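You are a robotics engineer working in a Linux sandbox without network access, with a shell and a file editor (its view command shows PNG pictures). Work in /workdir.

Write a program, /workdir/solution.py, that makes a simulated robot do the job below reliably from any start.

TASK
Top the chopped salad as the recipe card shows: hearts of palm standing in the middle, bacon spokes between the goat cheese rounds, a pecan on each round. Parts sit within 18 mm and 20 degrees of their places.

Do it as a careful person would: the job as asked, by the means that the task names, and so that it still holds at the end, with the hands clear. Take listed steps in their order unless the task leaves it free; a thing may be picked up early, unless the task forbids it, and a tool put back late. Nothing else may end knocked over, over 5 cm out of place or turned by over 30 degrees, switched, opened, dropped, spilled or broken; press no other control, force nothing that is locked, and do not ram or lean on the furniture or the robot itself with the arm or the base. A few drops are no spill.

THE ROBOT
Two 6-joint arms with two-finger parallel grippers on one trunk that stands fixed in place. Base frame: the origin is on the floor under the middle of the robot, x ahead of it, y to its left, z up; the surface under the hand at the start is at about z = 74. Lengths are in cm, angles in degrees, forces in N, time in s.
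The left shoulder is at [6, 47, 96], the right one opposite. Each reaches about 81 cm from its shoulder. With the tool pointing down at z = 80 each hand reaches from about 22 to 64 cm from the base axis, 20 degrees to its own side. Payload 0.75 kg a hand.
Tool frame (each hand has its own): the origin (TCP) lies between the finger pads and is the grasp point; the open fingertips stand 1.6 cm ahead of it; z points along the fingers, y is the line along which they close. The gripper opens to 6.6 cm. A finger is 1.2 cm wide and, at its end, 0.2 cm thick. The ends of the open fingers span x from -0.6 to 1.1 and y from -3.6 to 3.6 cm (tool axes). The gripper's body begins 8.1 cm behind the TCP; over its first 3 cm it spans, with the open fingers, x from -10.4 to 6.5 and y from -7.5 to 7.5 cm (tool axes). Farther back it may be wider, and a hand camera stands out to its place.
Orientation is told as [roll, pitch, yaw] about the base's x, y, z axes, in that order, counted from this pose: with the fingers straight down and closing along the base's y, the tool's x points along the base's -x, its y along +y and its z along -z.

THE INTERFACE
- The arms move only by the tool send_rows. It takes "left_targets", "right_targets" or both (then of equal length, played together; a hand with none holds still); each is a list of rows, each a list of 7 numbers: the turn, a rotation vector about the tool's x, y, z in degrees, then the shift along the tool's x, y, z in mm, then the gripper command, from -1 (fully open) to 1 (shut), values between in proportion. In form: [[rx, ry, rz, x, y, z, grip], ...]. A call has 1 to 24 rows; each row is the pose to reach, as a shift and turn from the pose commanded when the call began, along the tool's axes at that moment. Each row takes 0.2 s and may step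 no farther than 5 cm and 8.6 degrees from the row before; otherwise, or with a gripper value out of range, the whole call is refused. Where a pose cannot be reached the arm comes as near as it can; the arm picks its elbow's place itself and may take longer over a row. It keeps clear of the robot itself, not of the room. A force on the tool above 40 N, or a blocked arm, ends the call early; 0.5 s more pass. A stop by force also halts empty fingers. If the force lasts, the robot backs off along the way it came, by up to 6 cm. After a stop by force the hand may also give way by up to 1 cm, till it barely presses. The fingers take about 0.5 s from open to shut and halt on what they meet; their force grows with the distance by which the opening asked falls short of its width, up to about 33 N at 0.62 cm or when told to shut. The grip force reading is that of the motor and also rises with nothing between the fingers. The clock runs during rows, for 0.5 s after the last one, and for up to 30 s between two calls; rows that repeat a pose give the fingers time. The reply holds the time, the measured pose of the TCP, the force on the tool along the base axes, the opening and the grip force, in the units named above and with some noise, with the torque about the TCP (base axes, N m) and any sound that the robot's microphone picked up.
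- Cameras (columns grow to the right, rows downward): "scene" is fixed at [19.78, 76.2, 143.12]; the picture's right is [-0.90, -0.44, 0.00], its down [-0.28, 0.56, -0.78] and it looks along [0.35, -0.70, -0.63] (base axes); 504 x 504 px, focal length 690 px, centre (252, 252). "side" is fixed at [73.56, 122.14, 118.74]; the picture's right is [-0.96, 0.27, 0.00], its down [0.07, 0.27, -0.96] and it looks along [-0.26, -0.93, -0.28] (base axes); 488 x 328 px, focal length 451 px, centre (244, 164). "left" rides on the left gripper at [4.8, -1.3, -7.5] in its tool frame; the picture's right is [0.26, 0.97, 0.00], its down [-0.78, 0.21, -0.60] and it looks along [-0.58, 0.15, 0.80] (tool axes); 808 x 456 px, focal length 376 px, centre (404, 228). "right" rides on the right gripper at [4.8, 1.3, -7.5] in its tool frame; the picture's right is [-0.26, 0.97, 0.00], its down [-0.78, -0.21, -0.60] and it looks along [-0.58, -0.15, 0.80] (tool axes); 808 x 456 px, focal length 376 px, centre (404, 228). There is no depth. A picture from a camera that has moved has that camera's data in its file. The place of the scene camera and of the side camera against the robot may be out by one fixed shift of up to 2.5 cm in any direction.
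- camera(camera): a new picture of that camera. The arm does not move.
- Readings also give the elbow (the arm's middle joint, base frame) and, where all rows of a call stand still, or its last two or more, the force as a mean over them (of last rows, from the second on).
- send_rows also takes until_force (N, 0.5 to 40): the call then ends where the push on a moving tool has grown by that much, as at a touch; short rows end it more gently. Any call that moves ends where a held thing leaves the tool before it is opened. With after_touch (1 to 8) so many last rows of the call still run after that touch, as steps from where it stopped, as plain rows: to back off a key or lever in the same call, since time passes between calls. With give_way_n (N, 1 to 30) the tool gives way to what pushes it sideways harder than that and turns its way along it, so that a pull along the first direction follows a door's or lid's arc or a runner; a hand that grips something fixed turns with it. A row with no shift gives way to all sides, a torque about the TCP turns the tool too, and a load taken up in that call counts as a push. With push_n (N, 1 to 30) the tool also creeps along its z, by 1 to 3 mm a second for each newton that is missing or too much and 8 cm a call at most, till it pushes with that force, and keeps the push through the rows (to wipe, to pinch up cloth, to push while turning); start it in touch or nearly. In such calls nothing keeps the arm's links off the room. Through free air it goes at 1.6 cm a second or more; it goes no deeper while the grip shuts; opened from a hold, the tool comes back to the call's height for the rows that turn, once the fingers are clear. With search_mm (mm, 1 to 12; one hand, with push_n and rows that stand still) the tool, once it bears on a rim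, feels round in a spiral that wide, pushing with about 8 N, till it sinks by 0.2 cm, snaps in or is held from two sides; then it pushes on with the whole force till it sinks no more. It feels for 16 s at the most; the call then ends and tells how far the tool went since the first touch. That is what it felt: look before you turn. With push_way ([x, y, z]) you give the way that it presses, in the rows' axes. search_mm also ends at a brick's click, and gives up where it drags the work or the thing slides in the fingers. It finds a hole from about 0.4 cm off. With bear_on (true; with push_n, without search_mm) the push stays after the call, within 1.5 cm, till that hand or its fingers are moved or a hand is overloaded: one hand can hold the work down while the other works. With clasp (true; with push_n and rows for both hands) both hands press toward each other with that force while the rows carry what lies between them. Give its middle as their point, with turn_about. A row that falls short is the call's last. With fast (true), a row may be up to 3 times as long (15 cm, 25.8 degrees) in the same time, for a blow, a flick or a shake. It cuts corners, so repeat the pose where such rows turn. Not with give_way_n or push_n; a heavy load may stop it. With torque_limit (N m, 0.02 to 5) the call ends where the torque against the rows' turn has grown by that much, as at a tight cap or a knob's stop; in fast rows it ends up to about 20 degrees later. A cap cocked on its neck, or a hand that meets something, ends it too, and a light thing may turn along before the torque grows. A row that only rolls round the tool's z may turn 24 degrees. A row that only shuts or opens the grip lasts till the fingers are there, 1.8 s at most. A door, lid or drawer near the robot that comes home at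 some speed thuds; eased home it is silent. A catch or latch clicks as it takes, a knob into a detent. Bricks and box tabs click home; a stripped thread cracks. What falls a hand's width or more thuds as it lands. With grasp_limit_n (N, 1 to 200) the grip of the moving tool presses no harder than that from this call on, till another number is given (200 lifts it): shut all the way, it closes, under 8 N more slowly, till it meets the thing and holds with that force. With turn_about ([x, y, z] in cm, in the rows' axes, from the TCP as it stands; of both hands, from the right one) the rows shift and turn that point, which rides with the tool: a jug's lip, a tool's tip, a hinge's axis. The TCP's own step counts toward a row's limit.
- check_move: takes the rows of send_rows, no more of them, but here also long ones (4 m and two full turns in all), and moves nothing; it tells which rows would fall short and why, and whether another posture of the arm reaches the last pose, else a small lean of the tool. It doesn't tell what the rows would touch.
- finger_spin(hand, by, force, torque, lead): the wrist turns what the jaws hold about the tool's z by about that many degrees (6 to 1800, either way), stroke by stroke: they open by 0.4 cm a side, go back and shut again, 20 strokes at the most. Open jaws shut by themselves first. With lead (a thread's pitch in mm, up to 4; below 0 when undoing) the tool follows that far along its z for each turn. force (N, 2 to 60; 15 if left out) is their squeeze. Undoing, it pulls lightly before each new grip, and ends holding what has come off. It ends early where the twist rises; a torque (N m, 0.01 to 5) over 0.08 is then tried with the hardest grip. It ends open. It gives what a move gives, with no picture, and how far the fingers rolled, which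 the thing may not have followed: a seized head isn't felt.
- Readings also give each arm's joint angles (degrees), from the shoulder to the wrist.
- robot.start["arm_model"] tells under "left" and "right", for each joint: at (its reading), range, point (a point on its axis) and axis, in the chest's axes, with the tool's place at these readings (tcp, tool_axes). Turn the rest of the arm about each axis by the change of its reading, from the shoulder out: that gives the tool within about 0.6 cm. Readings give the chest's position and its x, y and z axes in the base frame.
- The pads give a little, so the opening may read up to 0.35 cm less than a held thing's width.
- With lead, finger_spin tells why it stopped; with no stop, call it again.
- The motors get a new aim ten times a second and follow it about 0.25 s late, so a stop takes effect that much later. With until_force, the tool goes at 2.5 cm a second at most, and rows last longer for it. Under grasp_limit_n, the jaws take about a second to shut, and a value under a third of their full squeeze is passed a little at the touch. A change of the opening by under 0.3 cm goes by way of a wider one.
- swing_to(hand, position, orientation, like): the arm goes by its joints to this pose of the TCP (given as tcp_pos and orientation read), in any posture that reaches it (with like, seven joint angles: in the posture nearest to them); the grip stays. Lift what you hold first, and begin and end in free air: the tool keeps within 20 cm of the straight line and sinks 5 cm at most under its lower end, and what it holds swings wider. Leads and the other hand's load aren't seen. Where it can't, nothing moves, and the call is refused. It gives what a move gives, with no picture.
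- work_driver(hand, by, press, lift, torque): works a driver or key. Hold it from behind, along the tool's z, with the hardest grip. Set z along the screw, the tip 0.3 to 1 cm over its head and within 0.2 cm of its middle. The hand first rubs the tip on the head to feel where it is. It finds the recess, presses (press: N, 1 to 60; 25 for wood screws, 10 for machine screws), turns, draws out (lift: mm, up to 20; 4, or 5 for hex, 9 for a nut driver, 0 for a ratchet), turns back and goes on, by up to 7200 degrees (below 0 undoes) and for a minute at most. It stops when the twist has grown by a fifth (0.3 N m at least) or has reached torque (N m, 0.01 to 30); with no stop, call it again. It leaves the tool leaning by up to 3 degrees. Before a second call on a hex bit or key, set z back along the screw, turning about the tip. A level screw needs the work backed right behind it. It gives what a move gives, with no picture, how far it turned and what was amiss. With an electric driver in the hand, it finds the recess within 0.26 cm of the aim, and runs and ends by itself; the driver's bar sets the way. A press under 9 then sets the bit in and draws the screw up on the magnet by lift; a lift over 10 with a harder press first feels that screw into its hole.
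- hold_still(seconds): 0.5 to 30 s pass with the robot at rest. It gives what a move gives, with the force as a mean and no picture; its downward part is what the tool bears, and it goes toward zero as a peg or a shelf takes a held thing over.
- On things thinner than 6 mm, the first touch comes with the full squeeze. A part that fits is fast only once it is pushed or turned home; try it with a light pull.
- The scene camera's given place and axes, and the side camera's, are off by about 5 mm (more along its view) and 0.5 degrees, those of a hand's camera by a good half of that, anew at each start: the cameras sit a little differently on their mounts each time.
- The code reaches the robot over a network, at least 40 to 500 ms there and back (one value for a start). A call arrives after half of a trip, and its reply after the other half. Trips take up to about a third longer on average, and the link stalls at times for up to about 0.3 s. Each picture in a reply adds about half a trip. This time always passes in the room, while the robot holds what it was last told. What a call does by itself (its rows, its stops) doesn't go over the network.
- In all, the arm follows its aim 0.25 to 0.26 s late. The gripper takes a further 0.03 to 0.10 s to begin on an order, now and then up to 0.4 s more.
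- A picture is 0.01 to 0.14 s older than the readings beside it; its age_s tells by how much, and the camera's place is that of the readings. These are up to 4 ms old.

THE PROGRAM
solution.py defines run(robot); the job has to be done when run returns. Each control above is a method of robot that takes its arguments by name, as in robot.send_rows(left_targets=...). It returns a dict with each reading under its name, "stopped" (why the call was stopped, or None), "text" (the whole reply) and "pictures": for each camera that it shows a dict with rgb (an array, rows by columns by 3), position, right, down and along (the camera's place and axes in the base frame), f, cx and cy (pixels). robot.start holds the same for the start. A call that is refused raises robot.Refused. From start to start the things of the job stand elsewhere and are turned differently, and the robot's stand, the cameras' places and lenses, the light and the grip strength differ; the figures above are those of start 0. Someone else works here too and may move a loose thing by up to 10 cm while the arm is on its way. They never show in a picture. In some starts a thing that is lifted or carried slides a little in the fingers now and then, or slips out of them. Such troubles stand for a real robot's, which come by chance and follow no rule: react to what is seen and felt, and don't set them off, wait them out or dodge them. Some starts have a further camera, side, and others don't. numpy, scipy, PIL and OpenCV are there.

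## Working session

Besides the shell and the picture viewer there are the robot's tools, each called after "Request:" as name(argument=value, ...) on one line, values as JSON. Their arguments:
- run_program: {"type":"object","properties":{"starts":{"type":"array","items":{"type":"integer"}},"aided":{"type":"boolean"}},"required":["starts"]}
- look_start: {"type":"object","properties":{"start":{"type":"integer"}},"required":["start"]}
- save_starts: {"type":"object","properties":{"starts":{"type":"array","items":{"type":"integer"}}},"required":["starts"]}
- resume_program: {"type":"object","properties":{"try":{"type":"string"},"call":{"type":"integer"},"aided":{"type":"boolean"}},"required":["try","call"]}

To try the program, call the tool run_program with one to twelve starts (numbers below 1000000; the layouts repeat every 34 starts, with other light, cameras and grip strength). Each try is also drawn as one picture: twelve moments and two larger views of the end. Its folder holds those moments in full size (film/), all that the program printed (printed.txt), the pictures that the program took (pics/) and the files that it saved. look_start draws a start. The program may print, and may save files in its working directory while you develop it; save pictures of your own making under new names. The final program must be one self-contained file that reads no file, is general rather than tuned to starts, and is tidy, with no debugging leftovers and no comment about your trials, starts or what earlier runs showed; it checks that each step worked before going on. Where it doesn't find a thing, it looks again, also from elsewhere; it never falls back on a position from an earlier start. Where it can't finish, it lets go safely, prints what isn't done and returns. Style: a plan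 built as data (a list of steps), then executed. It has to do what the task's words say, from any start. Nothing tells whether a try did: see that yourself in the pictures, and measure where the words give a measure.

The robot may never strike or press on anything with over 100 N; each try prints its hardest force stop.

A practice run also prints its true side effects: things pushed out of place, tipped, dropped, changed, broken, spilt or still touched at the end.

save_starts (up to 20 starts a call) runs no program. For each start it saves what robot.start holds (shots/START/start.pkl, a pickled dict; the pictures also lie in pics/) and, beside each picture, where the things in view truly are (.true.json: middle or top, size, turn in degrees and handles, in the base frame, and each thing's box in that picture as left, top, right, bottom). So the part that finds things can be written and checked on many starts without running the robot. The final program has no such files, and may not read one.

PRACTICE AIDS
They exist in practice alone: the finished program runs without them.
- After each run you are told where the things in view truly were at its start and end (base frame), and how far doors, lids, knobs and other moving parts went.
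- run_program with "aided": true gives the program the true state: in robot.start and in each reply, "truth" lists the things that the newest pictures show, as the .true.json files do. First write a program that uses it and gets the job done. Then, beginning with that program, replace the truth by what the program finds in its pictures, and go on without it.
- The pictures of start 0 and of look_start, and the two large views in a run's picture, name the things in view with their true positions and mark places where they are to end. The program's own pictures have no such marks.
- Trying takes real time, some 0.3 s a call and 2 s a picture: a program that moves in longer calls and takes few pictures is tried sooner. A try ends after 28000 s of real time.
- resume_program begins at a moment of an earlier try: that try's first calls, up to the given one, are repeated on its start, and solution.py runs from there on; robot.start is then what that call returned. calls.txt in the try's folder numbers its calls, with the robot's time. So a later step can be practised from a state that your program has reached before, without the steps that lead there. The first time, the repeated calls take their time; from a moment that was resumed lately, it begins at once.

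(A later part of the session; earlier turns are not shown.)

```bash
cd /workdir; cat src/30_find.py
```

```text
# ---------------------------------------------------------------- finding things

BOARD_HALF = np.array([11.5, 8.5, 0.5])
BOARD_TOP, RIM_TOP, SALAD_TOP = 75.0, 76.2, 76.8
PLATE_RADIUS, SALAD_RADIUS, BLUE_RADIUS = 13.5, 10.6, 13.0
WORK_AREA = ((49.5, 0), (29.5, 59))        # middle and half size of the table's free part

# The diced tomato as the card shows it, in the plate's frame: it tells how the plate is turned.
TOMATOES = np.array([[6.2, -6.3], [5.4, -2.6], [4.4, 1.9], [3.7, -1.9], [2.2, 2.4], [1.7, -2.0], [0, 8.8], [0.1, 3.4],
                     [-1.9, 2.9], [-2.3, 3.3], [-1.0, -8.4], [-4.1, 7.9], [-5.4, 7.9], [-5.5, 5.7], [-5.0, 4.3],
                     [-4.4, 1.4], [-6.2, 2.1], [-7.8, 2.8]])


def ramp(value, zero, one):
    return np.clip((value - zero) / (one - zero), 0, 1)


def is_brown(colour):
    return ramp(colour[..., 2], 0.12, 0.26)


def is_cream(colour):
    lime = colour[..., 1] - colour[..., 2]
    return ramp(lime, 0.02, 0.07) * ramp(lime, 0.32, 0.22) * ramp(colour[..., 2], 0.14, 0.07)


def is_white(colour):
    lime = colour[..., 1] - colour[..., 2]
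    return ramp(abs(lime), 0.17, 0.09) * ramp(colour[..., 2], 0.14, 0.07) * ramp(colour[..., 0], -1.0, -0.6)


def is_pale(colour):
    lime = colour[..., 1] - colour[..., 2]
    return ramp(abs(lime - 0.07), 0.27, 0.17) * ramp(colour[..., 2], 0.3, 0.2) * ramp(colour[..., 0], -1.4, -1.0)


def is_blue(colour):
    return ramp(colour[..., 1], -0.18, -0.32)


def contrast(first, second):
    return np.tanh(np.sqrt((first - second) ** 2 @ np.array([8, 50, 50], np.float32)))


@dataclass(eq=False)
class Kind:
    """A kind of part.  Its outline is that of a prism over a superellipse."""
    name: str
    size: tuple
    colour: object          # how much a colour looks like it
    squareness: float       # the superellipse's exponent
    thickness: float        # the prism's height
    sharpness: float        # how closely the prism follows the real outline
    doubt: float            # the outline match below which it isn't there

    def __post_init__(self):
        self.half, self.round = np.divide(self.size, 2), self.size[0] == self.size[1]
        circle = heading(np.linspace(0, 360, 721))
        curve = circle * self.half / norm(circle, self.squareness, axis=1, keepdims=True)
        arc = np.r_[0, np.cumsum(norm(np.diff(curve, axis=0), axis=1))]
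        count = 4 * round(arc[-1] / 1.7)
        rim = curve[np.searchsorted(arc, np.linspace(0, arc[-1], 2 * count, endpoint=False))]
        along = unit(np.roll(rim[::2], -1, axis=0) - rim[::2])
        outward, up, spacing = np.cross(along, UP), np.tile(UP, (count, 1)), arc[-1] / count
        levels = int(0.8 * self.thickness / spacing)
        edges = [(rim[1::2] + up * z * self.thickness / 2, along, outward, up * z, np.full(count, spacing)) for z in (1, -1)]
        edges += [(rim[::2] + up * self.thickness * ((i + 0.5) / levels - 0.5), up, outward, np.roll(outward, 1, axis=0),
                   np.full(count, self.thickness / levels)) for i in range(levels)]
        self.edge, self.tangent, self.face, self.other_face, self.length = map(np.concatenate, zip(*edges))
        self.crease = self.round & (self.other_face[:, 2] != 0)
        self.hull = np.concatenate([rim[::2] + UP * self.half[2], rim[::2] - UP * self.half[2]])

    def depth(self, axes):
        """How far the lowest point lies below the centre."""
        return (axes[..., 2, :] @ self.hull.T).max(axis=-1)

    def evidence(self, inside, outside):
        """How well two colours fit the inside and the outside of this kind's outline."""
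        own, foreign, step = self.colour(inside), 1 - self.colour(outside), contrast(inside, outside)
        if self.colour is is_brown:
            return own * foreign * (0.6 + 0.4 * step)
        return 0.3 * own * foreign + 0.7 * step * is_pale(inside) * (0.7 + 0.3 * own)

    def match(self, centres, axes, views, margin=0.0):
        """For each pose, the share of its outline that the views confirm."""
        confirmed, seen, whole = np.zeros((3, len(centres)))
        for view in views:
            eye = apply(axes.transpose(0, 2, 1), view.place - centres)
            front, other_front = (eye @ face.T > (self.edge * face).sum(axis=1) for face in (self.face, self.other_face))
            pose, edge = np.nonzero((front != other_front) | (front & self.crease))
            normal = np.cross(self.tangent[edge], unit(eye[pose] - self.edge[edge]))
            weight = norm(normal, axis=1) * self.length[edge] * 20 / norm(eye[pose], axis=1)
            normal = unit(normal) * np.sign((normal * (self.face + self.other_face)[edge]).sum(axis=1, keepdims=True))
            points = centres[pose] + apply(axes[pose], self.edge[edge])
            step = apply(axes[pose], normal) * max(margin, self.sharpness)
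            colours, clear = view.colours(np.array([points - step, points + step]))
            shown = weight * clear.all(axis=0)
            confirmed += np.bincount(pose, shown * self.evidence(*colours), len(centres))
            seen += np.bincount(pose, shown, len(centres))
            whole += np.bincount(pose, weight, len(centres))
        hidden = 0.1 * (whole - seen)
        return (confirmed + self.doubt * hidden) / (np.maximum(seen, 0.45 * whole / max(len(views), 1)) + hidden + 1e-6)


PALM = Kind("heart of palm", (2.4, 2.4, 2.6), is_cream, squareness=2, thickness=2.6, sharpness=0.14, doubt=0.42)
CHEESE = Kind("goat cheese round", (3.8, 3.8, 1.6), is_white, squareness=2, thickness=1.6, sharpness=0.15, doubt=0.42)
BACON = Kind("bacon strip", (6.2, 2.1, 1.0), is_brown, squareness=12, thickness=0.2, sharpness=0.25, doubt=0.58)
PECAN = Kind("pecan", (3.6, 2.1, 0.9), is_brown, squareness=2.6, thickness=0.4, sharpness=0.15, doubt=0.62)
KINDS = (PALM, CHEESE, BACON, PECAN)
EACH = 3                    # parts of each kind


@dataclass(eq=False)
class Part:
    """A part's pose: x along it, z up; a bacon strip has its fat edge at +y."""
    kind: Kind
    centre: np.ndarray
    axes: np.ndarray
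    quality: float = 0.0
    views: tuple = ()       # the views that show it in this pose

    @property
    def tilt(self):
        return float(angle_between(self.axes[:, 2], UP))

    @property
    def merit(self):
        return (self.quality - self.kind.doubt) * self.kind.half[0]

    @property
    def hull(self):
        return self.centre + self.kind.hull @ self.axes.T

    @property
    def seen_closely(self):
        return sum(norm(view.place - self.centre) < 27 for view in self.views) > 1

    def covers(self, point):
        return (abs((point - self.centre) @ self.axes) < self.kind.half + [0.5, 0.5, 0.3]).all()

    def overlaps(self, other):
        stacked = {self.kind, other.kind} == {CHEESE, PECAN}
        return not stacked and (self.covers(other.centre) or other.covers(self.centre))


def optimise(score, spread, rounds, count=96):
    """Cross-entropy search around zero.  score takes the trials and how coarsely to judge them."""
    rng, mean, spread = np.random.default_rng(0), np.zeros(len(spread)), np.array(spread, float)
    for _ in range(rounds):
        trials = mean + rng.normal(size=(count, len(mean))) * spread
        best = trials[np.argsort(-score(trials, min(1.2 * spread[:2].mean(), 0.45)))[:count // 8]]
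        mean, spread = best.mean(axis=0), 0.65 * best.std(axis=0) + 0.35 * spread
    return mean


def refine(part, views, spread, rounds, floors=None, frame=np.eye(3)):
    """Shift and turn a part along and about frame's axes till its outline fits best.

    It keeps to one of the floors or, without any, near to where it was thought to be.
    """
    def posed(changes):
        return part.centre + changes[..., :3] @ frame.T, turn(changes[..., 3:] @ frame.T) @ part.axes

    def score(changes, margin):
        centres, axes = posed(changes)
        if floors is None:
            penalty = 0.01 * norm(changes / np.maximum(spread, 1e-6), axis=1)
        else:
            afloat = abs((centres[:, 2] - part.kind.depth(axes))[:, None] - floors).min(axis=1)
            penalty = 0.08 * np.maximum(afloat - 0.2, 0)
        return part.kind.match(centres, axes, views, margin) - penalty

    change = optimise(score, spread, rounds)
    return Part(part.kind, *posed(change), score(change[None], 0.0)[0], tuple(views))


def fit_part(kind, centre, views, floors):
    """The pose near centre that the views confirm best: level if possible, else leaning or on its side."""
    def best(parts):
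        return max(parts, key=lambda part: part.quality)

    def settled(stances):
        coarse = best(refine(Part(kind, centre, axes), views, [0.7, 0.7, 0.5, 0, 0, 18], 4, floors) for axes in stances)
        return refine(coarse, views, [0.25, 0.25, 0.25, 0, 0, 8], 6, floors)

    spins = turn(UP * np.array([[0], [45], [90], [135]]))
    part = settled(spins[:1] if kind.round else spins)
    if kind is PALM or part.quality < kind.doubt + 0.15:
        toppled = settled(spins @ turn([90, 0, 0]))
        if toppled.quality > part.quality + (0 if kind is PALM else 0.1):
            part = toppled
    if len(views) > 1 and part.quality > 0.7 * kind.doubt:
        tilts = turn(heading(np.arange(0, 360, 90.0) + bearing(part.axes[:, 0])) * 28)
        leaning = best(refine(Part(kind, part.centre, tilt @ part.axes), views, [0.25] * 3 + [10, 10, 6], 3, floors) for tilt in tilts)
        leaning = refine(leaning, views, [0.15] * 3 + [8, 8, 4], 7, floors)
        needed = 0.02 if len(floors) > 1 and kind is not PALM else 0.1
        if leaning.quality > part.quality + needed and angle_between(leaning.axes[:, 2], part.axes[:, 2]) > 9:
            part = leaning
    if part.axes[2, 2] < 0:
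        part.axes = part.axes * [1, -1, -1]
    if kind is BACON and fat_side(part, views) < 0:
        part.axes = part.axes * [-1, -1, 1]
    return part


def fat_side(part, views):
    """Positive if a bacon strip is paler along its +y edge."""
    lines = part.centre + flat_grid((0, 0), (2.4, 0.8), 0.2, 0.0)[:, [0, 1, -2, -1]] @ part.axes.T
    total = 0.0
    for view in views:
        colours, clear = view.colours(lines)
        paleness = (colours @ [0.3, 1, -1]) * (is_brown(colours) > 0.3)
        total += (paleness @ [-1, -1, 1, 1])[clear.all(axis=1)].sum() / norm(view.place - part.centre)
    return total


def showing(views, point, count=5):
    """The nearest views that show a point."""
    return sorted((view for view in views if view.colours(point)[1] and view.depth(point) < 48),
                  key=lambda view: norm(view.place - point))[:count]


def likely_spots(kind, views, grid):
    """Points of a grid of centres where the views show a blob of this kind, the best first."""
    ring = heading(np.arange(0, 360, 45.0))[:, :2]
    total, weights = np.zeros(grid.shape[:2]), np.zeros(grid.shape[:2])
    for view in views:
        shown = view.colours(grid)[1] & (norm(grid - view.place, axis=-1) < 48)
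        centres, around = grid[shown][:, None], ring @ view.axes[:, :2].T
        inner, _ = view.colours(centres + around * 0.5 * kind.half[1])
        outer, clear = view.colours(centres + around * (kind.half[1] + 0.9))
        weight = clear * ramp(norm(centres - view.place, axis=2), 55, 20)
        total[shown] += (kind.evidence(inner, outer) * kind.colour(inner) * weight).mean(axis=1)
        weights[shown] += weight.mean(axis=1)
    score = blur(total / (weights + 0.3), 1.0)
    peaks = (score >= cv2.dilate(score, np.ones((7, 7)))) & (score > 0.22)
    return grid[peaks][np.argsort(-score[peaks])]


def overhead(views, grid, layer):
    """The mean of layer(colours) over the views that show each point of a level grid."""
    total, weights = 0.0, 0.0
    for view in views:
        colours, clear = view.colours(grid)
        weight = ~dilate(~clear, 5) * ramp(norm(grid - view.place, axis=-1), 62, 25)
        total, weights = total + layer(colours) * weight, weights + weight
    return total / (weights + 0.05)


def best_spot(image, kernel):
    response = cv2.filter2D(image.astype(np.float32), -1, np.float32(kernel / kernel.sum()), borderType=cv2.BORDER_CONSTANT)
    spot = np.unravel_index(np.argmax(response), response.shape)
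    return response[spot], spot


def find_plate(views):
    """The middle of the salad's top and the plate's axes, or None."""
    middle, half = WORK_AREA
    for spacing in (0.5, 0.1):
        grid = flat_grid(middle, half, spacing, RIM_TOP)
        radius = norm(flat_grid((0, 0), 14.5, spacing, 0.0), axis=-1)
        share, spot = best_spot(overhead(views, grid, is_blue), np.exp(-((radius - BLUE_RADIUS) / 0.45) ** 2))
        middle, half = grid[spot][:2], 15.5
    red = blur(overhead(views, flat_grid(middle, 11, 0.1, SALAD_TOP), is_brown), 1.5)
    specks = blur(np.maximum(red - cv2.morphologyEx(red, cv2.MORPH_OPEN, np.ones((11, 11))), 0), 2.5)
    yaws = np.arange(0, 360, 1.0)
    spots = (turn(UP * yaws[:, None])[:, :2, :2] @ TOMATOES.T).transpose(0, 2, 1)
    fit = np.sqrt(sample(specks, spots[..., ::-1] / 0.1 + 110)).mean(axis=1)
    yaw = yaws[np.argmax(fit)]
    if share < 0.2 or fit.max() < 1.15 * fit[abs(wrap(yaws - yaw)) > 15].max():
        return None
    return np.r_[middle, SALAD_TOP], turn(UP * yaw)


def find_boards(views):
    """The corners of the two prep boards, one on each side, from their edges."""
    def steepness(colours):
        return sum(contrast(np.roll(colours, 1, axis), np.roll(colours, -1, axis)) for axis in (0, 1))

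    grid = flat_grid(*WORK_AREA, 0.25, BOARD_TOP - 0.1)
    edges = np.minimum(overhead(views, grid, steepness), 0.7)
    edges, window, boards = edges - blur(edges, 3), flat_grid((0, 0), 14.5, 0.25, 0.0), []
    for side in (1, -1):
        fits = []
        for yaw in np.arange(0, 180, 2.0):
            outline = (abs(window @ turn(UP * yaw)) - BOARD_HALF)[..., :2].max(axis=-1)
            fits.append((*best_spot(edges * (grid[..., 1] * side > -2), np.exp(-(outline / 0.3) ** 2)), yaw))
        _, spot, yaw = max(fits)
        boards.append(grid[spot] * [1, 1, 0] + UP * (BOARD_TOP - BOARD_HALF[2])
                      + np.array(list(product((-1, 1), repeat=3))) * BOARD_HALF @ turn(UP * yaw).T)
    return boards


class Relief:
    """A height map of the table and of what stands on it."""
    SPACING, MIDDLE, HALF = 0.2, (50, 0), (45, 75)
    GRID = flat_grid(MIDDLE, HALF, SPACING, 0.0)

    def __init__(self, hulls):
        self.heights = np.full(self.GRID.shape[:2], TABLE, np.float32)
        for hull in sorted(hulls, key=lambda hull: hull[:, 2].max()):
            outline = cv2.convexHull(np.round(self.pixels(hull) * 16).astype(np.int32))
            cv2.fillConvexPoly(self.heights, outline, float(hull[:, 2].max()), shift=4)

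    def pixels(self, points):
        return (points[..., :2] - self.MIDDLE + self.HALF)[..., ::-1] / self.SPACING

    def widened(self, margin):
        size, wider = 2 * round(margin / self.SPACING) + 1, copy(self)
        wider.heights = cv2.dilate(self.heights, cv2.getStructuringElement(cv2.MORPH_ELLIPSE, (size, size)))
        return wider

    def at(self, points):
        column, row = np.moveaxis(np.round(self.pixels(points)).astype(int), -1, 0)
        return self.heights[row.clip(0, self.heights.shape[0] - 1), column.clip(0, self.heights.shape[1] - 1)]


class Scene:
    """What the pictures have shown of the plate, the boards and the parts."""

    def __init__(self, plate, boards):
        (self.middle, self.axes), self.boards, self.parts = plate, boards, []

    def relief(self, *without):
        circle = heading(np.arange(0, 360, 7.5))
        plate = [self.middle + circle * SALAD_RADIUS, self.middle + circle * PLATE_RADIUS + UP * (RIM_TOP - SALAD_TOP)]
        return Relief(plate + self.boards + [part.hull for part in self.parts if part not in without])

    def floors(self, kind, centre, *without):
        """The heights of all that a part at centre may rest on."""
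        return np.unique(self.relief(*without).at(flat_grid(centre[:2], kind.half[0] + 0.6, 0.5, 0.0)))

    def fit(self, kind, centre, views, *without):
        """The part of this kind near centre; its merit tells whether it is there at all."""
        return fit_part(kind, centre, showing(views, centre), self.floors(kind, centre, *without))

    def search(self, kinds, views, area=WORK_AREA, hints=(), tries=7):
        """Add the parts of these kinds that the views show and that aren't known yet.

        Returns the candidates that were too unclear, the most promising first.
        """
        grid = flat_grid(*area, 0.4, 0.0)
        grid[..., 2] = np.maximum(self.relief().at(grid), (TABLE + BOARD_TOP) / 2)
        fits = [self.fit(hint.kind, hint.centre, views) for hint in hints if hint.kind in kinds]

        def explained(kind, spot):
            return any(part.kind.colour is kind.colour and part.covers(np.r_[spot[:2], part.centre[2]])
                       for part in self.parts + [fit for fit in fits if fit.quality > 0.85])

        for kind in kinds:
            spots = (spot for spot in likely_spots(kind, views, grid + UP * kind.half[2])
                     if (abs(spot[:2] - WORK_AREA[0]) < WORK_AREA[1]).all() and showing(views, spot) and not explained(kind, spot))
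            for spot in islice(spots, tries):
                fits.append(self.fit(kind, spot, views))
        unclear = []
        for fit in sorted(fits, key=lambda part: -part.merit):
            if len(self.of(fit.kind)) < EACH and not any(fit.overlaps(part) for part in self.parts + unclear):
                (self.parts if fit.merit > 0 else unclear).append(fit)
        return unclear

    @staticmethod
    def update(part, seen):
        part.centre, part.axes, part.quality, part.views = seen.centre, seen.axes, seen.quality, seen.views + part.views * bool(part.covers(seen.centre))

    def of(self, kind):
        return [part for part in self.parts if part.kind is kind]
```

```bash
cd /workdir; cat src/50_job.py; cat dev/trace.py dev/load.py dev/tr.py
```

```text
# ---------------------------------------------------------------- the job

@dataclass
class Step:
    """A ring of parts on the salad, each pointing outward; angles count in the plate's frame."""
    kind: Kind
    radius: float
    angles: tuple
    base: Kind = None


PLAN = [Step(PALM, 2.1, (0, 120, 240)),
        Step(BACON, 6.7, (60, 180, 300)),
        Step(CHEESE, 6.7, (0, 120, 240)),
        Step(PECAN, 6.7, (0, 120, 240), base=CHEESE)]

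NEAR_ENOUGH, STRAIGHT_ENOUGH = 1.1, 12.0    # well inside the 18 mm and 20 degrees allowed
TRAVEL_HEIGHT = 84.5
MOVES_PER_STEP, SURVEYS = 24, 7


def sits_at(part, place):
    askew = wrap(bearing(part.axes[:, 0]) - bearing(place.axes[:, 0]), 360 if part.kind is BACON else 180)
    return (norm(part.centre - place.centre) < NEAR_ENOUGH and part.tilt < STRAIGHT_ENOUGH + 5
            and (part.kind.round or abs(askew) < STRAIGHT_ENOUGH))


def viewpoint(point, axes, distance):
    """The hand pose from which the camera sees a point clear of the fingers."""
    return point + axes @ [0.3 * distance, 0, -distance], axes


class Cook:
    def __init__(self, robot):
        self.arms = [Arm(robot, side) for side in ("left", "right")]
        self.scene, self.surveys, self.calibrated = None, 0, False

    # -- getting about

    def travel(self, arm, pose, opening=None):
        """Go to a pose over the tops of all things, with the other arm out of the way."""
        for other in self.arms:
            if other is not arm and norm(other.aimed[0] - mirrored(other, REST)[0]) > 5:
                self.go(other, mirrored(other, REST))
        return self.go(arm, pose, opening)

    @staticmethod
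    def go(arm, pose, opening=None):
        for _ in range(3):
            holding = arm.opening == 0 and arm.width > 0.5
            raised = [(np.r_[tip[:2], max(tip[2], TRAVEL_HEIGHT)], axes) for tip, axes in (arm.aimed, pose)]
            if arm.move(*raised, pose, opening=opening) or (holding and arm.width < 0.5):
                return
        raise Trouble(f"the {arm.side} arm does not get to {np.round(pose[0])}")

    # -- looking

    def look_around(self, point, distance=11.0):
        """Views of a point from three sides."""
        arm = min(self.arms, key=lambda arm: norm(point - arm.shoulder) + 0.1 * norm(point - arm.aimed[0]))
        outward, views = point - arm.shoulder, []
        lean = unit(outward[:2]) * np.clip(1.6 * (norm(outward[:2]) - 56), 0, 32)
        yaws = bearing(outward) + np.array([-115, 0, 115])
        for yaw in yaws if arm.coordinates(*arm.aimed)[5] < yaws[1] else yaws[::-1]:
            tip, axes = viewpoint(point, leaning_axes(lean, yaw), distance)
            self.travel(arm, (np.clip(tip, [26, -60, TRAVEL_HEIGHT], [68, 60, 110]), axes), FULL_OPENING)
            views.append(arm.look())
        return views

    def survey(self):
        """Find everything anew.  Each further survey looks from somewhat different places."""
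        views = []
        while self.surveys < SURVEYS:
            shift, spin = heading(self.surveys * 130.0) * min(self.surveys, 1) * 3 * [0.5, 1, 0], self.surveys % 2 * 15
            self.surveys += 1
            for arm, (tip, lean, yaw) in product(self.arms, SURVEY):
                self.travel(arm, mirrored(arm, (tip + shift, lean, yaw - spin)), FULL_OPENING)
                views.append(arm.look())
            if not self.calibrated:
                self.calibrated = calibrate(self.arms, views) < 0.15
                for arm in self.arms:
                    balance(arm, views)
            plate = find_plate(views) if self.calibrated else None
            if plate and self.find_parts(Scene(plate, find_boards(views)), views):
                return
            views = views[-2 * len(SURVEY):]
        raise Trouble("not everything was found")

    def find_parts(self, scene, views):
        """Fill a new scene with parts, looking closely at unclear ones.  Returns whether all were found."""
        begun, self.scene, unclear = self.scene is not None, scene, []
        if begun:
            views = views + self.look_around(scene.middle, 14)
        for kinds in ((PALM, CHEESE), (BACON, PECAN)):
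            unclear += scene.search(kinds, views, hints=[place for step in PLAN for place in self.places(step) if begun])[:3]
        for part in unclear:
            if len(scene.of(part.kind)) < EACH:
                scene.search([part.kind], self.look_around(part.centre), (part.centre[:2], 13), [part], tries=3)
        return len(scene.parts) == EACH * len(KINDS)

    def find_again(self, part, point):
        """Look for a part around a point, and all over the table if it isn't there."""
        self.scene.parts.remove(part)
        self.scene.search([part.kind], self.look_around(point), (point[:2], 13), [part], tries=4)
        if len(self.scene.of(part.kind)) < EACH:
            self.survey()
            return None
        return self.scene.parts[-1]

    def confirm(self, part, view):
        """The part as this view shows it, if that agrees with what is known of it; else None."""
        seen = refine(part, [view], [0.4, 0.4, 0.1, 0, 0, 5], 8)
        if seen.merit < 0:
            return None
        unmoved = norm(seen.centre - part.centre) < 0.5 and seen.quality > part.kind.doubt + 0.15
        return seen if unmoved or seen.quality > self.scene.fit(part.kind, part.centre, [view], part).quality - 0.08 else None

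    def plate_has_moved(self, view):
        rim = heading(np.arange(0, 360, 3.0))[:, None] * (BLUE_RADIUS + np.array([[-0.3], [0], [0.3]]))
        colours, clear = view.colours(self.scene.middle + rim + UP * (RIM_TOP - SALAD_TOP))
        blue = is_blue(colours).max(axis=1)[clear.all(axis=1)]
        return len(blue) > 12 and blue.mean() < 0.4

    def review(self):
        """Look the plate over from three sides and take note of how each part on it sits."""
        views = self.look_around(self.scene.middle)
        if sum(map(self.plate_has_moved, views)) > 1:
            return self.survey()
        for part in [part for part in self.scene.parts if norm(part.centre - self.scene.middle) < PLATE_RADIUS]:
            seen = self.scene.fit(part.kind, part.centre, views, part)
            if seen.merit > 0:
                self.scene.update(part, seen)
            elif not self.find_again(part, part.centre):
                return

    # -- handling

    def pick(self, carry):
        """Take the part up.  Returns False, with the scene brought up to date, if that didn't work."""
        arm, part, scene = carry.arm, carry.part, self.scene
        relief = clearances(scene, part)
        grasp = hand_poses(arm, part, carry.hold, relief, True)
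        self.travel(arm, viewpoint(part.centre, grasp.axes[0], 6.5), FULL_OPENING)
        seen = self.confirm(part, arm.look())
        if seen:
            scene.update(part, seen)
            grasp = hand_poses(arm, part, carry.hold, relief, True)
        if not seen or not np.isfinite(grasp.costs[0]):
            expected, found = part.centre, self.find_again(part, part.centre)
            if found and norm(found.centre - expected) > 2:
                self.survey()
            return False
        tip, axes = grasp.tips[0], grasp.axes[0]
        back = axes[:, 2] * (part.hull[:, 2].max() + 0.9 - tip[2]) / axes[2, 2]
        if angle_between(axes[:, 1], arm.aimed[1][:, 1]) > 20:
            self.travel(arm, viewpoint(part.centre, axes, 6.5))
        short = arm.ease_to(tip, axes, back, grasp.openings[0])
        if norm(short) < 0.35 + 0.4 * part.kind.half[2]:
            arm.grip(0.0, grasp_limit_n=SQUEEZE)
        if arm.opening == 0 and abs(arm.width - carry.hold.widths[0]) < 0.6:
            return True
        self.withdraw(arm, grasp.openings[0])
        self.find_again(part, part.centre)
        return False

    @staticmethod
    def withdraw(arm, opening):
        arm.grip(opening)
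        arm.rise(6)

    @staticmethod
    def hold_seen(kind, hold, view):
        """How the part really lies between the fingers."""
        axes = view.tool @ hold.axes[0].T
        part = refine(Part(kind, view.tip - axes @ hold.tips[0], axes), [view], [0.5, 0.12, 0.4, 4, 12, 4], 10, frame=view.tool)
        if part.merit < 0:
            return hold
        return Holds(((view.tip - part.centre) @ part.axes)[None], (part.axes.T @ view.tool)[None], hold.widths)

    def place(self, carry):
        """Carry the held part to its goal, let go of it there and see how it sits."""
        arm, part, goal, scene = carry.arm, carry.part, carry.goal, self.scene
        relief = clearances(scene, part)
        release = hand_poses(arm, goal, carry.hold, relief, False)
        arm.rise(4.5)
        if arm.width > 0.5:
            self.go(arm, (np.r_[release.tips[0][:2], TRAVEL_HEIGHT], release.axes[0]))
        if arm.width < 0.5:
            self.find_again(part, arm.pose[0] * [1, 1, 0] + UP * BOARD_TOP)
            return
        view = arm.look()
        hold, moved = self.hold_seen(part.kind, carry.hold, view), self.plate_has_moved(view)
        release = hand_poses(arm, goal, hold, relief, False)
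        if moved or not np.isfinite(release.costs[0]):
            goal, release = self.way_out(arm, part, hold, relief, moved)
        tip, axes = release.tips[0], release.axes[0]
        if norm((tip - arm.aimed[0])[:2]) > 2 or angle_between(axes[:, 1], arm.aimed[1][:, 1]) > 15:
            self.go(arm, (np.r_[tip[:2], TRAVEL_HEIGHT], axes))
        arm.ease_to(tip, axes, 2.5 * UP)
        self.withdraw(arm, release.openings[0])
        scene.update(part, goal)
        arm.move(viewpoint(goal.centre, axes, 6.5), opening=FULL_OPENING)
        seen = self.confirm(part, arm.look())
        if moved:
            self.survey()
        elif seen and sits_at(seen, goal):
            scene.update(part, seen)
        else:
            self.find_again(part, goal.centre)

    def way_out(self, arm, part, hold, relief, back):
        """Somewhere else to set down a held part that can't go to its goal."""
        spots = [part.centre - UP * part.kind.depth(part.axes)] if back else resting_spots(self.scene, part)
        rests = [Part(part.kind, spot + UP * part.kind.depth(axes), axes) for spot in spots for axes in stances(part.kind, True)]
        options = [(rest, hand_poses(arm, rest, hold, relief, False)) for rest in rests + [copy(part)]]
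        rest, release = min(options, key=lambda option: option[1].costs[0])
        if not np.isfinite(release.costs[0]):
            raise Trouble(f"there is no way to set the {part.kind.name} down")
        return rest, release

    def let_go(self):
        """Set down whatever is still held and take both hands away."""
        for arm in self.arms:
            if arm.opening == 0 and arm.width > 0.5:
                tip, axes = arm.aimed
                arm.move((np.r_[tip[:2], TABLE], axes), step=0.5, until_force=TOUCH)
                self.withdraw(arm, min(arm.width + 1.8, FULL_OPENING))
        for arm in self.arms:
            self.go(arm, mirrored(arm, REST), FULL_OPENING)

    # -- the recipe

    def places(self, step):
        """The step's places, those first that are hardest to reach."""
        scene, places = self.scene, []
        for angle in step.angles:
            centre = scene.middle + scene.axes @ heading(angle) * step.radius + UP * step.kind.half[2]
            if step.base:
                base = min(scene.of(step.base), key=lambda part: norm(part.centre - centre), default=None)
                if base and norm((base.centre - centre)[:2]) < 2 * NEAR_ENOUGH:
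                    centre[:2] = (centre[:2] + base.centre[:2]) / 2
                centre[2] += step.base.size[2]
            places.append(Part(step.kind, centre, scene.axes @ turn(UP * angle)))
        return sorted(places, key=lambda place: -min(norm(place.centre - arm.shoulder) for arm in self.arms))

    def open_places(self, step):
        return [place for place in self.places(step) if not any(sits_at(part, place) for part in self.scene.of(step.kind))]

    def serve(self, step):
        """Bring one loose part to an open place, or nearer to it."""
        loose = [part for part in self.scene.of(step.kind) if not any(sits_at(part, place) for place in self.places(step))]
        plans = (plan_carry(self.arms, self.scene, loose, place) for place in self.open_places(step) if loose)
        carry = next(filter(None, plans), None)
        if not carry:
            return self.survey()
        part = carry.part
        if len(self.scene.floors(part.kind, part.centre, part)) > 1 and not part.seen_closely:
            self.find_again(part, part.centre)
        elif self.pick(carry):
            self.place(carry)

    def complete(self, steps):
        """Work till a look over the plate shows all of these steps done."""
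        reviewed = False
        for _ in range(MOVES_PER_STEP):
            step = next((step for step in steps if self.open_places(step)), None)
            if step:
                self.serve(step)
            elif reviewed:
                return
            else:
                self.review()
            reviewed = not step
        raise Trouble("the parts would not stay in their places")


def run(robot):
    cook = Cook(robot)
    try:
        cook.survey()
        for done in range(len(PLAN)):
            cook.complete(PLAN[:done + 1])
        print("The salad is topped.")
    except (Trouble, robot.Refused) as trouble:
        missing = [(len(cook.open_places(step)) if cook.scene else EACH, step.kind.name) for step in PLAN]
        print(f"Not finished: {trouble}. Not in place:", ", ".join(f"{count} x {name}" for count, name in missing if count))
    try:
        cook.let_go()
    except (Trouble, robot.Refused) as trouble:
        print(f"The hands are not clear: {trouble}.")


# ==== development tracing (not part of the final program)
import pickle as _pk, time as _tm
np.set_printoptions(precision=2, suppress=True, linewidth=200)
_LOG = dict(views=[], events=[]); _F = open('trace.txt', 'w'); _ST = dict(clock=0, truth={}, n=0, off=np.zeros(3))
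def _say(*a):
    print('%6.1f' % _ST['clock'], *a, file=_F, flush=True)
def _p(p):
    return 'None' if p is None else '%s%s t%d y%d q%.2f' % (p.kind.name[0], p.centre, p.tilt, bearing(p.axes[:, 0]), p.quality)
def _tr(p):
    T = [t for t in _ST.get('last') or [] if t['name'][0] == {'p': 'c'}.get(p.kind.name[0], p.kind.name[0]) and t['size'][0] < 7]
    if not T: return ''
    t = min(T, key=lambda t: norm(t['centre'] - p.centre)); return ' TRUE%s t%d y%d' % (np.array(t['centre']), t['tilt'], t['yaw'])
class _Rec:
    def __init__(s, robot): s.r = robot; s.start = robot.start; s.Refused = robot.Refused; s.last = robot.start
    def send_rows(s, **k):
        r = s.last = s.r.send_rows(**k); _ST['clock'] = r['clock']; _ST['n'] += 1
        if r.get('truth'): _ST['last'] = r['truth']
        _LOG.setdefault('calls', []).append((_ST['n'], {n: v for n, v in r.items() if n not in ('truth', 'text', 'pictures')}))
        side = 'left' if 'left_targets' in k else 'right'
        extra = [l for l in r['text'].split('\n') if any(w in l.lower() for w in ('sound', 'short', 'heard', 'left the'))]
        if r['stopped'] or extra: _say('   !call', _ST['n'], str(r['stopped']).replace('the force on the tool changed by as much as was asked; the commanded pose now lies on the row', '')[:110], r[side + '_contact_force'], 'w', r[side + '_width'], [e[:110] for e in extra])
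        return r
    def camera(s, camera):
        r = s.r.camera(camera=camera); _ST['n'] += 1
        if r.get('truth'): _ST['last'] = r['truth']
        _LOG['views'].append(dict(cam=camera, call=_ST['n'], pic={k: v for k, v in r['pictures'][camera].items() if k != 'rgb'}, truth=r.get('truth'),
                                  read={n: v for n, v in s.last.items() if n not in ('truth', 'text', 'pictures')}))
        return r
def _wrap(cls, name, before=None, after=None):
    f = cls[name] if isinstance(cls, dict) else getattr(cls, name)
    def g(*a, **k):
        if before: before(*a, **k)
        r = f(*a, **k)
        if after: after(r, *a, **k)
        return r
    if isinstance(cls, dict): cls[name] = g
    else: setattr(cls, name, staticmethod(g) if isinstance(cls.__dict__[name], staticmethod) else g)
def _ev(tag, **k): _LOG['events'].append(dict(tag=tag, view=len(_LOG['views']) - 1, **k))
def _d(p): return p and (p.kind.name, p.centre.copy(), p.axes.copy(), p.quality)
def _lean(ax): return 'lean%d' % angle_between(ax[:, 2], -UP)
_wrap(globals(), 'calibrate', after=lambda r, arms, v: (_say('cal', round(r, 3), *[a.errors for a in arms]), _LOG.update(errors=[a.errors for a in arms])))
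_wrap(Cook, 'survey', lambda c: _say('SURVEY'), lambda r, c: (_say('plate', c.scene.middle, round(bearing(c.scene.axes[:, 0])), '\n' + '\n'.join('       ' + _p(p) for p in c.scene.parts)),
      _ev('scene', plate=(c.scene.middle, c.scene.axes), boards=c.scene.boards, parts=[_d(p) for p in c.scene.parts])))
_wrap(Scene, 'search', after=lambda r, s, kinds, *a, **k: _say('  search', [len(s.of(q)) for q in KINDS]))
_wrap(Cook, 'find_again', lambda c, p, pt: _say('AGAIN', _p(p), pt), lambda r, c, p, pt: (_say('  ->', _p(r), _tr(r) if r else ''), _ev('again', part=_d(r))))
_wrap(Cook, 'review', lambda c: _say('REVIEW'), lambda r, c: (_say(' ; '.join(_p(p) for p in c.scene.parts if norm(p.centre - c.scene.middle) < 14)), _ev('review', parts=[_d(p) for p in c.scene.parts])))
_wrap(Cook, 'pick', lambda c, k: _say('PICK call', _ST['n'], k.arm.side, 'cost %.1f' % k.cost, _p(k.part), '=>', _p(k.goal)), lambda r, c, k: _say('  picked', r, 'w', k.arm.width))
_wrap(Cook, 'confirm', after=lambda r, c, p, v: (_say('  confirm', _p(r), _tr(p)), _ev('confirm', prior=_d(p), part=_d(r))))
_wrap(Cook, 'place', after=lambda r, c, k: (_say('  placed', _p(k.part), 'err', k.part.centre - k.goal.centre, _tr(k.part)), _ev('placed', part=_d(k.part))))
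_wrap(Cook, 'hold_seen', after=lambda r, kind, h, v: (_say('  hold', 'unseen' if r is h else '', 'w', v.width, 'shift', (h.tips[0] @ h.axes[0] - r.tips[0] @ r.axes[0]), 'turn', rotvec_of(r.axes[0].T @ h.axes[0])),
      _ev('hold', kind=kind.name, nominal=(h.tips, h.axes, h.widths), seen=(r.tips, r.axes, r.widths))))
_wrap(Cook, 'way_out', lambda *a: _say('WAY OUT'))
_wrap(Arm, 'ease_to', lambda a, *x, **k: _ST.update(n0=_ST['n']), lambda r, a, tip, ax, *x, **k: _say('  ease', tip, _lean(ax), 'slack %.1f' % a.slack(tip, ax), 'short', r, 'calls', _ST['n'] - _ST['n0'], 'aim-pose', a.aimed[0] - a.pose[0], 'F', a.reply[a.side + '_contact_force']))
_run = run
def run(robot):
    import traceback
    try: _run(_Rec(robot))
    except Exception: traceback.print_exc(file=_F); traceback.print_exc()
    _say('END cpu %.0f pictures %d calls %d' % (_tm.process_time(), len(_LOG['views']), _ST['n']))
    _pk.dump(dict(start=robot.start, **_LOG), open('log.pkl', 'wb'))
import pickle,glob,os,sys,time,types,json
import numpy as np, cv2
np.set_printoptions(precision=2, suppress=True, linewidth=200)
def lib():
    m=types.ModuleType('sol'); sys.modules['sol']=m
    for f in sorted(glob.glob('/workdir/src/*.py')):
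        exec(compile(open(f).read(),f,'exec'),m.__dict__)
    return m
S=lib()
class Fake:
    def __init__(s,start): s.start=start
class Run:
    def __init__(s,name,recal=False):
        s.path=p='/workdir/runs/'+name; s.d=d=pickle.load(open(p+'/log.pkl','rb'))
        s.arms={k:S.Arm(Fake(d['start']),k) for k in('left','right')}
        s.files=[f for f in sorted(glob.glob(p+'/pics/*.png'),key=lambda f:int(os.path.basename(f).split('_')[0])) if not os.path.basename(f).startswith('000_')]
        s.n=len(d['views']); s.cache={}; s.events=d['events']
        if 'errors' in d:
            for a,e in zip(s.arms.values(),d['errors']): a.errors=e
        first=[e['view'] for e in s.events if e['tag']=='scene']
        s.survey=[s[i] for i in range(min(20,s.n))]
        if recal: print(S.calibrate(list(s.arms.values()),s.survey))
        for a in s.arms.values(): S.balance(a,s.survey)
    def __getitem__(s,i):
        if i not in s.cache:
            e=s.d['views'][i]; a=s.arms[e['cam']]; a.reply={**a.reply,**e['read']}
            assert e['cam'] in s.files[i]
            v=S.View(a,{**e['pic'],'rgb':cv2.imread(s.files[i])[:,:,::-1].copy()}); v.truth=e.get('truth'); v.call=e['call']; v.index=i; s.cache[i]=v
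        return s.cache[i]
    def at(s,call): return [i for i,e in enumerate(s.d['views']) if e['call']>=call][0]
    def part(s,d): return S.Part({k.name:k for k in S.KINDS}[d[0]],d[1],d[2],d[3])
    def scene(s,view=0):
        e=[e for e in s.events if e['tag']=='scene']; e=([x for x in e if x['view']<=view] or e[:1])[-1]
        sc=S.Scene(e['plate'],e['boards']); sc.parts=[s.part(p) for p in e['parts']]; return sc
def outline(kind,c,R,v):
    eye=R.T@(v.place-c); f=[face@eye>(kind.edge*face).sum(1) for face in(kind.face,kind.other_face)]
    return c+kind.edge[f[0]!=f[1]]@R.T
def draw(v,c,parts=(),px=30,half=4,cls=None):
    p=v.project(c); sc=v.focal/v.depth(c); n=int(2*half*px); k=px/sc
    src=v.rgb[:,:,::-1]
    if cls:
        col=np.log(v.masked[...,:3].astype(np.float32)+10)@S.OPPONENTS-v.arm.marble
        src=np.dstack([(cls(col)*255).astype(np.uint8)]*3)
    im=cv2.warpAffine(src,np.array([[k,0,n/2-k*p[0]],[0,k,n/2-k*p[1]]]),(n,n),flags=cv2.INTER_CUBIC)
    for part,col in zip(parts,[(255,0,0),(0,0,255),(0,255,255),(255,0,255)]*5):
        if part is None: continue
        for q in (v.project(outline(part.kind,part.centre,part.axes,v))-p)*k+n/2: cv2.circle(im,tuple(int(round(z)) for z in q),1,col,-1)
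    return im
def sheet(ims,cols,name):
    ims=list(ims); ims+=[ims[0]*0]*(-len(ims)%cols)
    cv2.imwrite(name,np.vstack([np.hstack(ims[i:i+cols]) for i in range(0,len(ims),cols)]))
def P(p): return 'None' if p is None else '%s%s t%d y%d q%.2f' % (p.kind.name[0], p.centre, p.tilt, S.bearing(p.axes[:, 0]), p.quality)
import sys,re
# compact digest of a trace: only what is out of the ordinary
for name in sys.argv[1:]:
    L=open('/workdir/runs/%s/trace.txt'%name).read().split('\n'); print('==',name); last=None; shown=0; pick=''
    for l in L:
        odd=any(w in l for w in ('SURVEY','AGAIN','->','False','None  TRUE','WAY','unseen','END','Error','Trace','File','cal ','REVIEW')) or ('!call' in l and "'s line" not in l) or l.endswith('confirm None ')
        m=re.search(r'short \[(.*?)\]',l)
        if m and max(abs(float(x)) for x in m.group(1).split())>0.3: odd=True
        m=re.search(r'err \[(.*?)\]',l)
        if m and max(abs(float(x)) for x in m.group(1).split())>0.6: odd=True
        m=re.search(r'turn \[(.*?)\]',l)
        if m and max(abs(float(x)) for x in m.group(1).split())>9: odd=True
        if 'PICK' in l: pick=l
        if 'REVIEW' in l or 'picked False' in l: continue
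        if odd:
            if pick: print(re.sub(r' +',' ',pick)[:130]); pick=''
            print('   ',re.sub(r' +',' ',l if 'cal ' not in l else l[:17])[:150]); shown+=1
            if shown>70: print('...'); break
```

```bash
cd /workdir; python3 -c "
import pickle,numpy as np
np.set_printoptions(precision=2,suppress=True,linewidth=200)
s=pickle.load(open('shots/0/start.pkl','rb'))
for k,v in s['arm_model']['left'].items(): print(k,np.array(v).tolist())
print([k for k in s])
"; cat dev/p1.py; ls runs; ls runs/013_start5 | head -20; ls shots | tr '\n' ' '
```

```text
at [51.21, 12.54, 0.01, 77.75, 0.04, 90.77, 51.0]
range [[-175.0, 175.0], [-104.0, 70.0], [0.0, 0.0], [2.0, 178.0], [-175.0, 175.0], [-105.0, 126.0], [-175.0, 175.0]]
point [[6.0, 47.0, -4.8], [6.0, 47.0, 0.0], [6.0, 47.0, 0.0], [13.72, 37.39, 27.99], [26.25, 21.8, 27.89], [32.52, 14.01, 27.84], [32.39, 14.16, 17.37]]
axis [[0.0, 0.0, -1.0], [0.7794, 0.6265, 0.0], [0.0, 0.0, 0.0], [0.7794, 0.6265, 0.0], [-0.6265, 0.7794, 0.0051], [0.7794, 0.6265, -0.0008], [0.0122, -0.014, 0.9998]]
slides [False, False, False, False, False, False, False]
tcp [32.28, 14.29, 7.87]
tool_axes [[-0.9999, 0.0027, 0.0114], [0.0028, 0.9999, 0.0139], [-0.0114, 0.014, -0.9998]]
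['stopped', 'text', 'clock', 'left_tcp_pos', 'left_orientation', 'left_contact_force', 'left_moment', 'left_width', 'left_finger_force', 'left_joint angles', 'left_elbow', 'right_tcp_pos', 'right_orientation', 'right_contact_force', 'right_moment', 'right_width', 'right_finger_force', 'right_joint angles', 'right_elbow', 'chest position', 'chest axes', 'pictures', 'arm_model']
from load import *
from sol import *
import json,glob
np.set_printoptions(precision=1,suppress=True,linewidth=200)
K={'h':PALM,'g':CHEESE,'b':BACON,'c':PECAN}
def truth_scene(s):
    d=pickle.load(open(f'/workdir/shots/{s}/start.pkl','rb')); th={}
    for f in glob.glob(f'/workdir/shots/{s}/pics/*.true.json'):
        for t in json.load(open(f))['things']: th[(t['name'],tuple(t['centre']))]=t
    T=list(th.values()); pl=[t for t in T if t['name']=='salad plate'][0]
    B=[t for t in T if 'board' in t['name']]
    boards=[np.array(t['centre'])+np.array(list(product((-1,1),repeat=3)))*BOARD_HALF@turn(UP*t['yaw']).T for t in B]
    sc=Scene((np.r_[pl['centre'][:2],SALAD_TOP],turn(UP*(pl['yaw']+90))),boards)
    for t in T:
        if t['size'][0]>7: continue
        c=np.array(t['centre']); R=turn(UP*t['yaw'])
        if t['tilt']>80: R=R@turn([0,90,0])
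        elif t['tilt']:
            b=min(B,key=lambda b:norm(b['centre']-c)); Rb=turn(UP*b['yaw']); l=(c-b['centre'])@Rb
            i=np.argmax((abs(l)-BOARD_HALF)[:2]); out=Rb[:,i]*np.sign(l[i])
            R=turn(np.cross(UP,out)*t['tilt'])@R
        k=K[t['name'][0]]
        if t['tilt']: c[2]=74+k.depth(R)
        sc.parts.append(Part(k,c,R))
    return [Arm(Fake(d),k) for k in('left','right')],sc
STEPS=[(PALM,2.15,(0,120,240),0),(BACON,6.67,(60,180,300),0),(CHEESE,6.7,(0,120,240),0),(PECAN,6.7,(0,120,240),1.6)]
if __name__=='__main__':
  for s in eval(sys.argv[1]):
    arms,sc=truth_scene(s); out=[]; t0=time.time()
    for kind,r,angs,h in STEPS:
        goals=[Part(kind,sc.middle+sc.axes@heading(a)*r+UP*(h+kind.half[2]),sc.axes@turn(UP*a)) for a in angs]
        goals.sort(key=lambda g:-min(norm(g.centre-a.shoulder) for a in arms))
        loose=sc.of(kind); o=kind.name[0]+':'
        for g in goals:
            if not loose: o+=' ?'; continue
            for n in range(4):
                c=plan_carry(arms,sc,loose,g)
                if c is None: o+=' FAIL%s'%[tuple(int(z) for z in (*p.centre[:2],p.tilt)) for p in loose]; sc.parts.append(g); break
                o+=' '+c.arm.side[0]+'%.0f'%c.cost+('' if c.goal is g else '>')
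                sc.parts.remove(c.part); loose.remove(c.part); sc.parts.append(c.goal)
                if c.goal is g: break
                loose.append(c.goal)
        out.append(o)
    print(s,' | '.join(out),'%.0fs'%(time.time()-t0),flush=True)
002_start1
004_start0
005_start0
006_start25
007_start24
008_start14
008_start3
008_start30
008_start8
009_start12
009_start14
009_start18
009_start3
009_start36
009_start4
009_start7
009_start8
010_start0
010_start19
011_start0
012_start19
013_start0
013_start12
013_start3
013_start5
013_start7
013_start8
calls.txt
film
film.png
log.pkl
pics
printed.txt
solution.py
trace.txt
0 1 10 11 12 13 14 15 16 17 18 19 2 20 21 22 23 24 25 26 27 28 29 3 30 31 32 33 34 35 36 37 38 39 4 5 6 7 8 9 
```

```bash
cd /workdir; sed -n 1,75p runs/013_start5/trace.txt | cut -c1-190
```

```text
   0.0 SURVEY
  71.5 cal 0.054 [ 0.87  0.   -0.16 -4.32 -2.02  8.24 -0.49 -0.13  0.12  0.11 -0.09 -0.07] [-1.26 -0.15  0.15  1.53  1.09  5.95 -0.13  0.21  0.11 -0.17  0.04  0.21]
  71.5   search [3, 3, 0, 0]
  71.5   search [3, 3, 3, 3]
  71.5 plate [58.4 -5.1 76.8] -2 
       g[49.55 31.3  75.78] t0 y-30 q0.84
       g[48.34 24.21 75.9 ] t0 y-29 q0.83
       g[47.13 17.12 75.92] t0 y-33 q0.81
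       h[58.22 35.85 75.29] t0 y-37 q0.69
       h[64.48 31.87 75.29] t0 y-41 q0.68
       h[35.41 21.34 76.43] t0 y-26 q0.68
       b[ 63.68 -24.19  74.64] t0 y67 q0.98
       b[37.21  0.53 74.37] t0 y-11 q0.95
       b[ 54.81 -53.09  74.41] t0 y31 q0.91
       p[ 41.53 -42.41  75.37] t0 y0 q0.99
       p[ 43.48 -33.2   75.42] t0 y103 q0.99
       p[ 42.02 -23.44  75.28] t40 y92 q0.99
  71.5 PICK call 45 right cost 2.5 h[35.41 21.34 76.43] t0 y-26 q0.68 => h[60.5  -5.17 78.1 ] t0 y-1 q0.00
 107.6   confirm h[35.37 21.23 76.45] t0 y-28 q0.64  TRUE[34.9 21.9 76.3] t0 y-144
 112.5   ease [35.64 21.71 76.02] lean52 slack 1.6 short [-0.01  0.1   0.01] calls 3 aim-pose [0.41 0.43 0.56] F [-2.7, -10.6, 3.0]
 114.7   picked True w 2.27
 119.5   hold  w 2.28 shift [ 0.3  -0.01  0.04] turn [-1.35  0.54 -0.66]
 124.7   ease [60.88 -4.58 78.04] lean53 slack 6.3 short [-0.03 -0.08 -0.07] calls 4 aim-pose [ 0.1  -0.2  -0.25] F [1.4, 1.9, 0.8]
 129.5   confirm h[60.75 -4.93 78.18] t0 y2 q0.46  TRUE[60.6 -4.1 78.1] t0 y-149
 129.5   placed h[60.75 -4.93 78.18] t0 y2 q0.46 err [0.26 0.24 0.08]  TRUE[60.6 -4.1 78.1] t0 y-149
 129.5 PICK call 63 left cost 1.7 h[64.48 31.87 75.29] t0 y-41 q0.68 => h[57.41 -3.25 78.1 ] t0 y117 q0.00
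 138.5   confirm h[64.51 31.88 75.34] t0 y-42 q0.74  TRUE[63.9 32.7 75.3] t0 y-59
 144.4   ease [64.98 32.03 74.84] lean45 slack 11.0 short [-0.08 -0.06  0.02] calls 4 aim-pose [ 0.42 -0.1   0.19] F [-4.7, 1.7, 1.9]
 146.8   picked True w 2.3
 152.6   hold  w 2.3 shift [ 0.1   0.02 -0.23] turn [ 0.05 10.09 -1.36]
 161.7    !call 80 stopped in row 2 (left hand): 's line, as far along as the tool got [3.1, -3.7, -0.7] w 2.3 []
 163.7   ease [58.19 -3.51 77.75] lean55 slack 2.1 short [ 0.05  0.25 -0.1 ] calls 7 aim-pose [ 0.09  0.51 -0.21] F [5.3, -7.3, 1.4]
 168.4   confirm None  TRUE[57.4 -2.8 78.1] t0 y-95
 168.4 AGAIN h[57.41 -3.25 78.1 ] t0 y117 q0.00 [57.41 -3.25 78.1 ]
 183.3   search [3, 3, 3, 3]
 183.3   -> h[57.87 -3.85 77.97] t0 y-15 q0.62  TRUE[57.4 -2.8 78.1] t0 y-95
 183.3   placed h[57.41 -3.25 78.1 ] t0 y117 q0.00 err [0. 0. 0.]  TRUE[57.4 -2.8 78.1] t0 y-95
 183.3 PICK call 93 left cost 3.3 h[58.22 35.85 75.29] t0 y-37 q0.69 => h[33.   9.  75.3] t0 y0 q0.00
 189.3   confirm h[58.15 35.86 75.29] t0 y-34 q0.71  TRUE[57.6 36.6 75.3] t0 y-80
 193.9   ease [58.15 35.86 74.59] lean0 slack 7.0 short [-0.    0.07  0.03] calls 3 aim-pose [-0.34  0.37 -0.75] F [0.1, 0.6, 1.1]
 196.0   picked True w 2.29
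 201.0   hold  w 2.29 shift [ 0.42 -0.05 -0.02] turn [ -7.85 -15.98   2.89]
 208.7   ease [32.83  8.89 74.59] lean17 slack 9.0 short [-0.05  0.02  0.03] calls 4 aim-pose [-0.34  0.21 -0.83] F [0.0, -0.5, 2.1]
 213.1   confirm h[33.13  9.49 75.3 ] t0 y0 q0.90  TRUE[32.8 10.1 75.3] t0 y-57
 213.1   placed h[33.13  9.49 75.3 ] t0 y0 q0.90 err [0.13 0.49 0.  ]  TRUE[32.8 10.1 75.3] t0 y-57
 213.1 PICK call 111 right cost 0.7 h[33.13  9.49 75.3 ] t0 y0 q0.90 => h[57.29 -6.88 78.1 ] t0 y-122 q0.00
 223.8   confirm None  TRUE[32.8 10.1 75.3] t0 y-57
 223.8 AGAIN h[33.13  9.49 75.3 ] t0 y0 q0.90 [33.13  9.49 75.3 ]
 240.6   search [3, 3, 3, 3]
 240.6   -> h[33.16  9.57 75.34] t0 y-22 q0.76  TRUE[32.8 10.1 75.3] t0 y-57
 240.6   picked False w 6.58
 240.6 PICK call 122 right cost 0.7 h[33.16  9.57 75.34] t0 y-22 q0.76 => h[57.29 -6.88 78.1 ] t0 y-122 q0.00
 252.4   confirm None  TRUE[32.8 10.1 75.3] t0 y-57
 252.4 AGAIN h[33.16  9.57 75.34] t0 y-22 q0.76 [33.16  9.57 75.34]
 269.2   search [3, 3, 3, 3]
 269.2   -> h[33.15  9.57 75.35] t0 y-44 q0.75  TRUE[32.8 10.1 75.3] t0 y-57
 269.2   picked False w 6.58
 269.2 PICK call 133 right cost 0.7 h[33.15  9.57 75.35] t0 y-44 q0.75 => h[57.29 -6.88 78.1 ] t0 y-122 q0.00
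 280.9   confirm None  TRUE[32.8 10.1 75.3] t0 y-57
 280.9 AGAIN h[33.15  9.57 75.35] t0 y-44 q0.75 [33.15  9.57 75.35]
 297.7   search [3, 3, 3, 3]
 297.7   -> h[33.17  9.56 75.36] t0 y-44 q0.76  TRUE[32.8 10.1 75.3] t0 y-57
 297.7   picked False w 6.58
 297.7 PICK call 144 right cost 0.7 h[33.17  9.56 75.36] t0 y-44 q0.76 => h[57.29 -6.88 78.1 ] t0 y-122 q0.00
 309.6   confirm None  TRUE[32.8 10.1 75.3] t0 y-57
 309.6 AGAIN h[33.17  9.56 75.36] t0 y-44 q0.76 [33.17  9.56 75.36]
 326.5   search [3, 3, 3, 3]
 326.5   -> h[33.15  9.55 75.34] t0 y-25 q0.76  TRUE[32.8 10.1 75.3] t0 y-57
 326.5   picked False w 6.58
 326.5 PICK call 155 right cost 0.7 h[33.15  9.55 75.34] t0 y-25 q0.76 => h[57.29 -6.88 78.1 ] t0 y-122 q0.00
 338.7   confirm None  TRUE[32.8 10.1 75.3] t0 y-57
 338.7 AGAIN h[33.15  9.55 75.34] t0 y-25 q0.76 [33.15  9.55 75.34]
 355.6   search [3, 3, 3, 3]
 355.6   -> h[33.15  9.58 75.42] t0 y-46 q0.77  TRUE[32.8 10.1 75.3] t0 y-57
 355.6   picked False w 6.58
```

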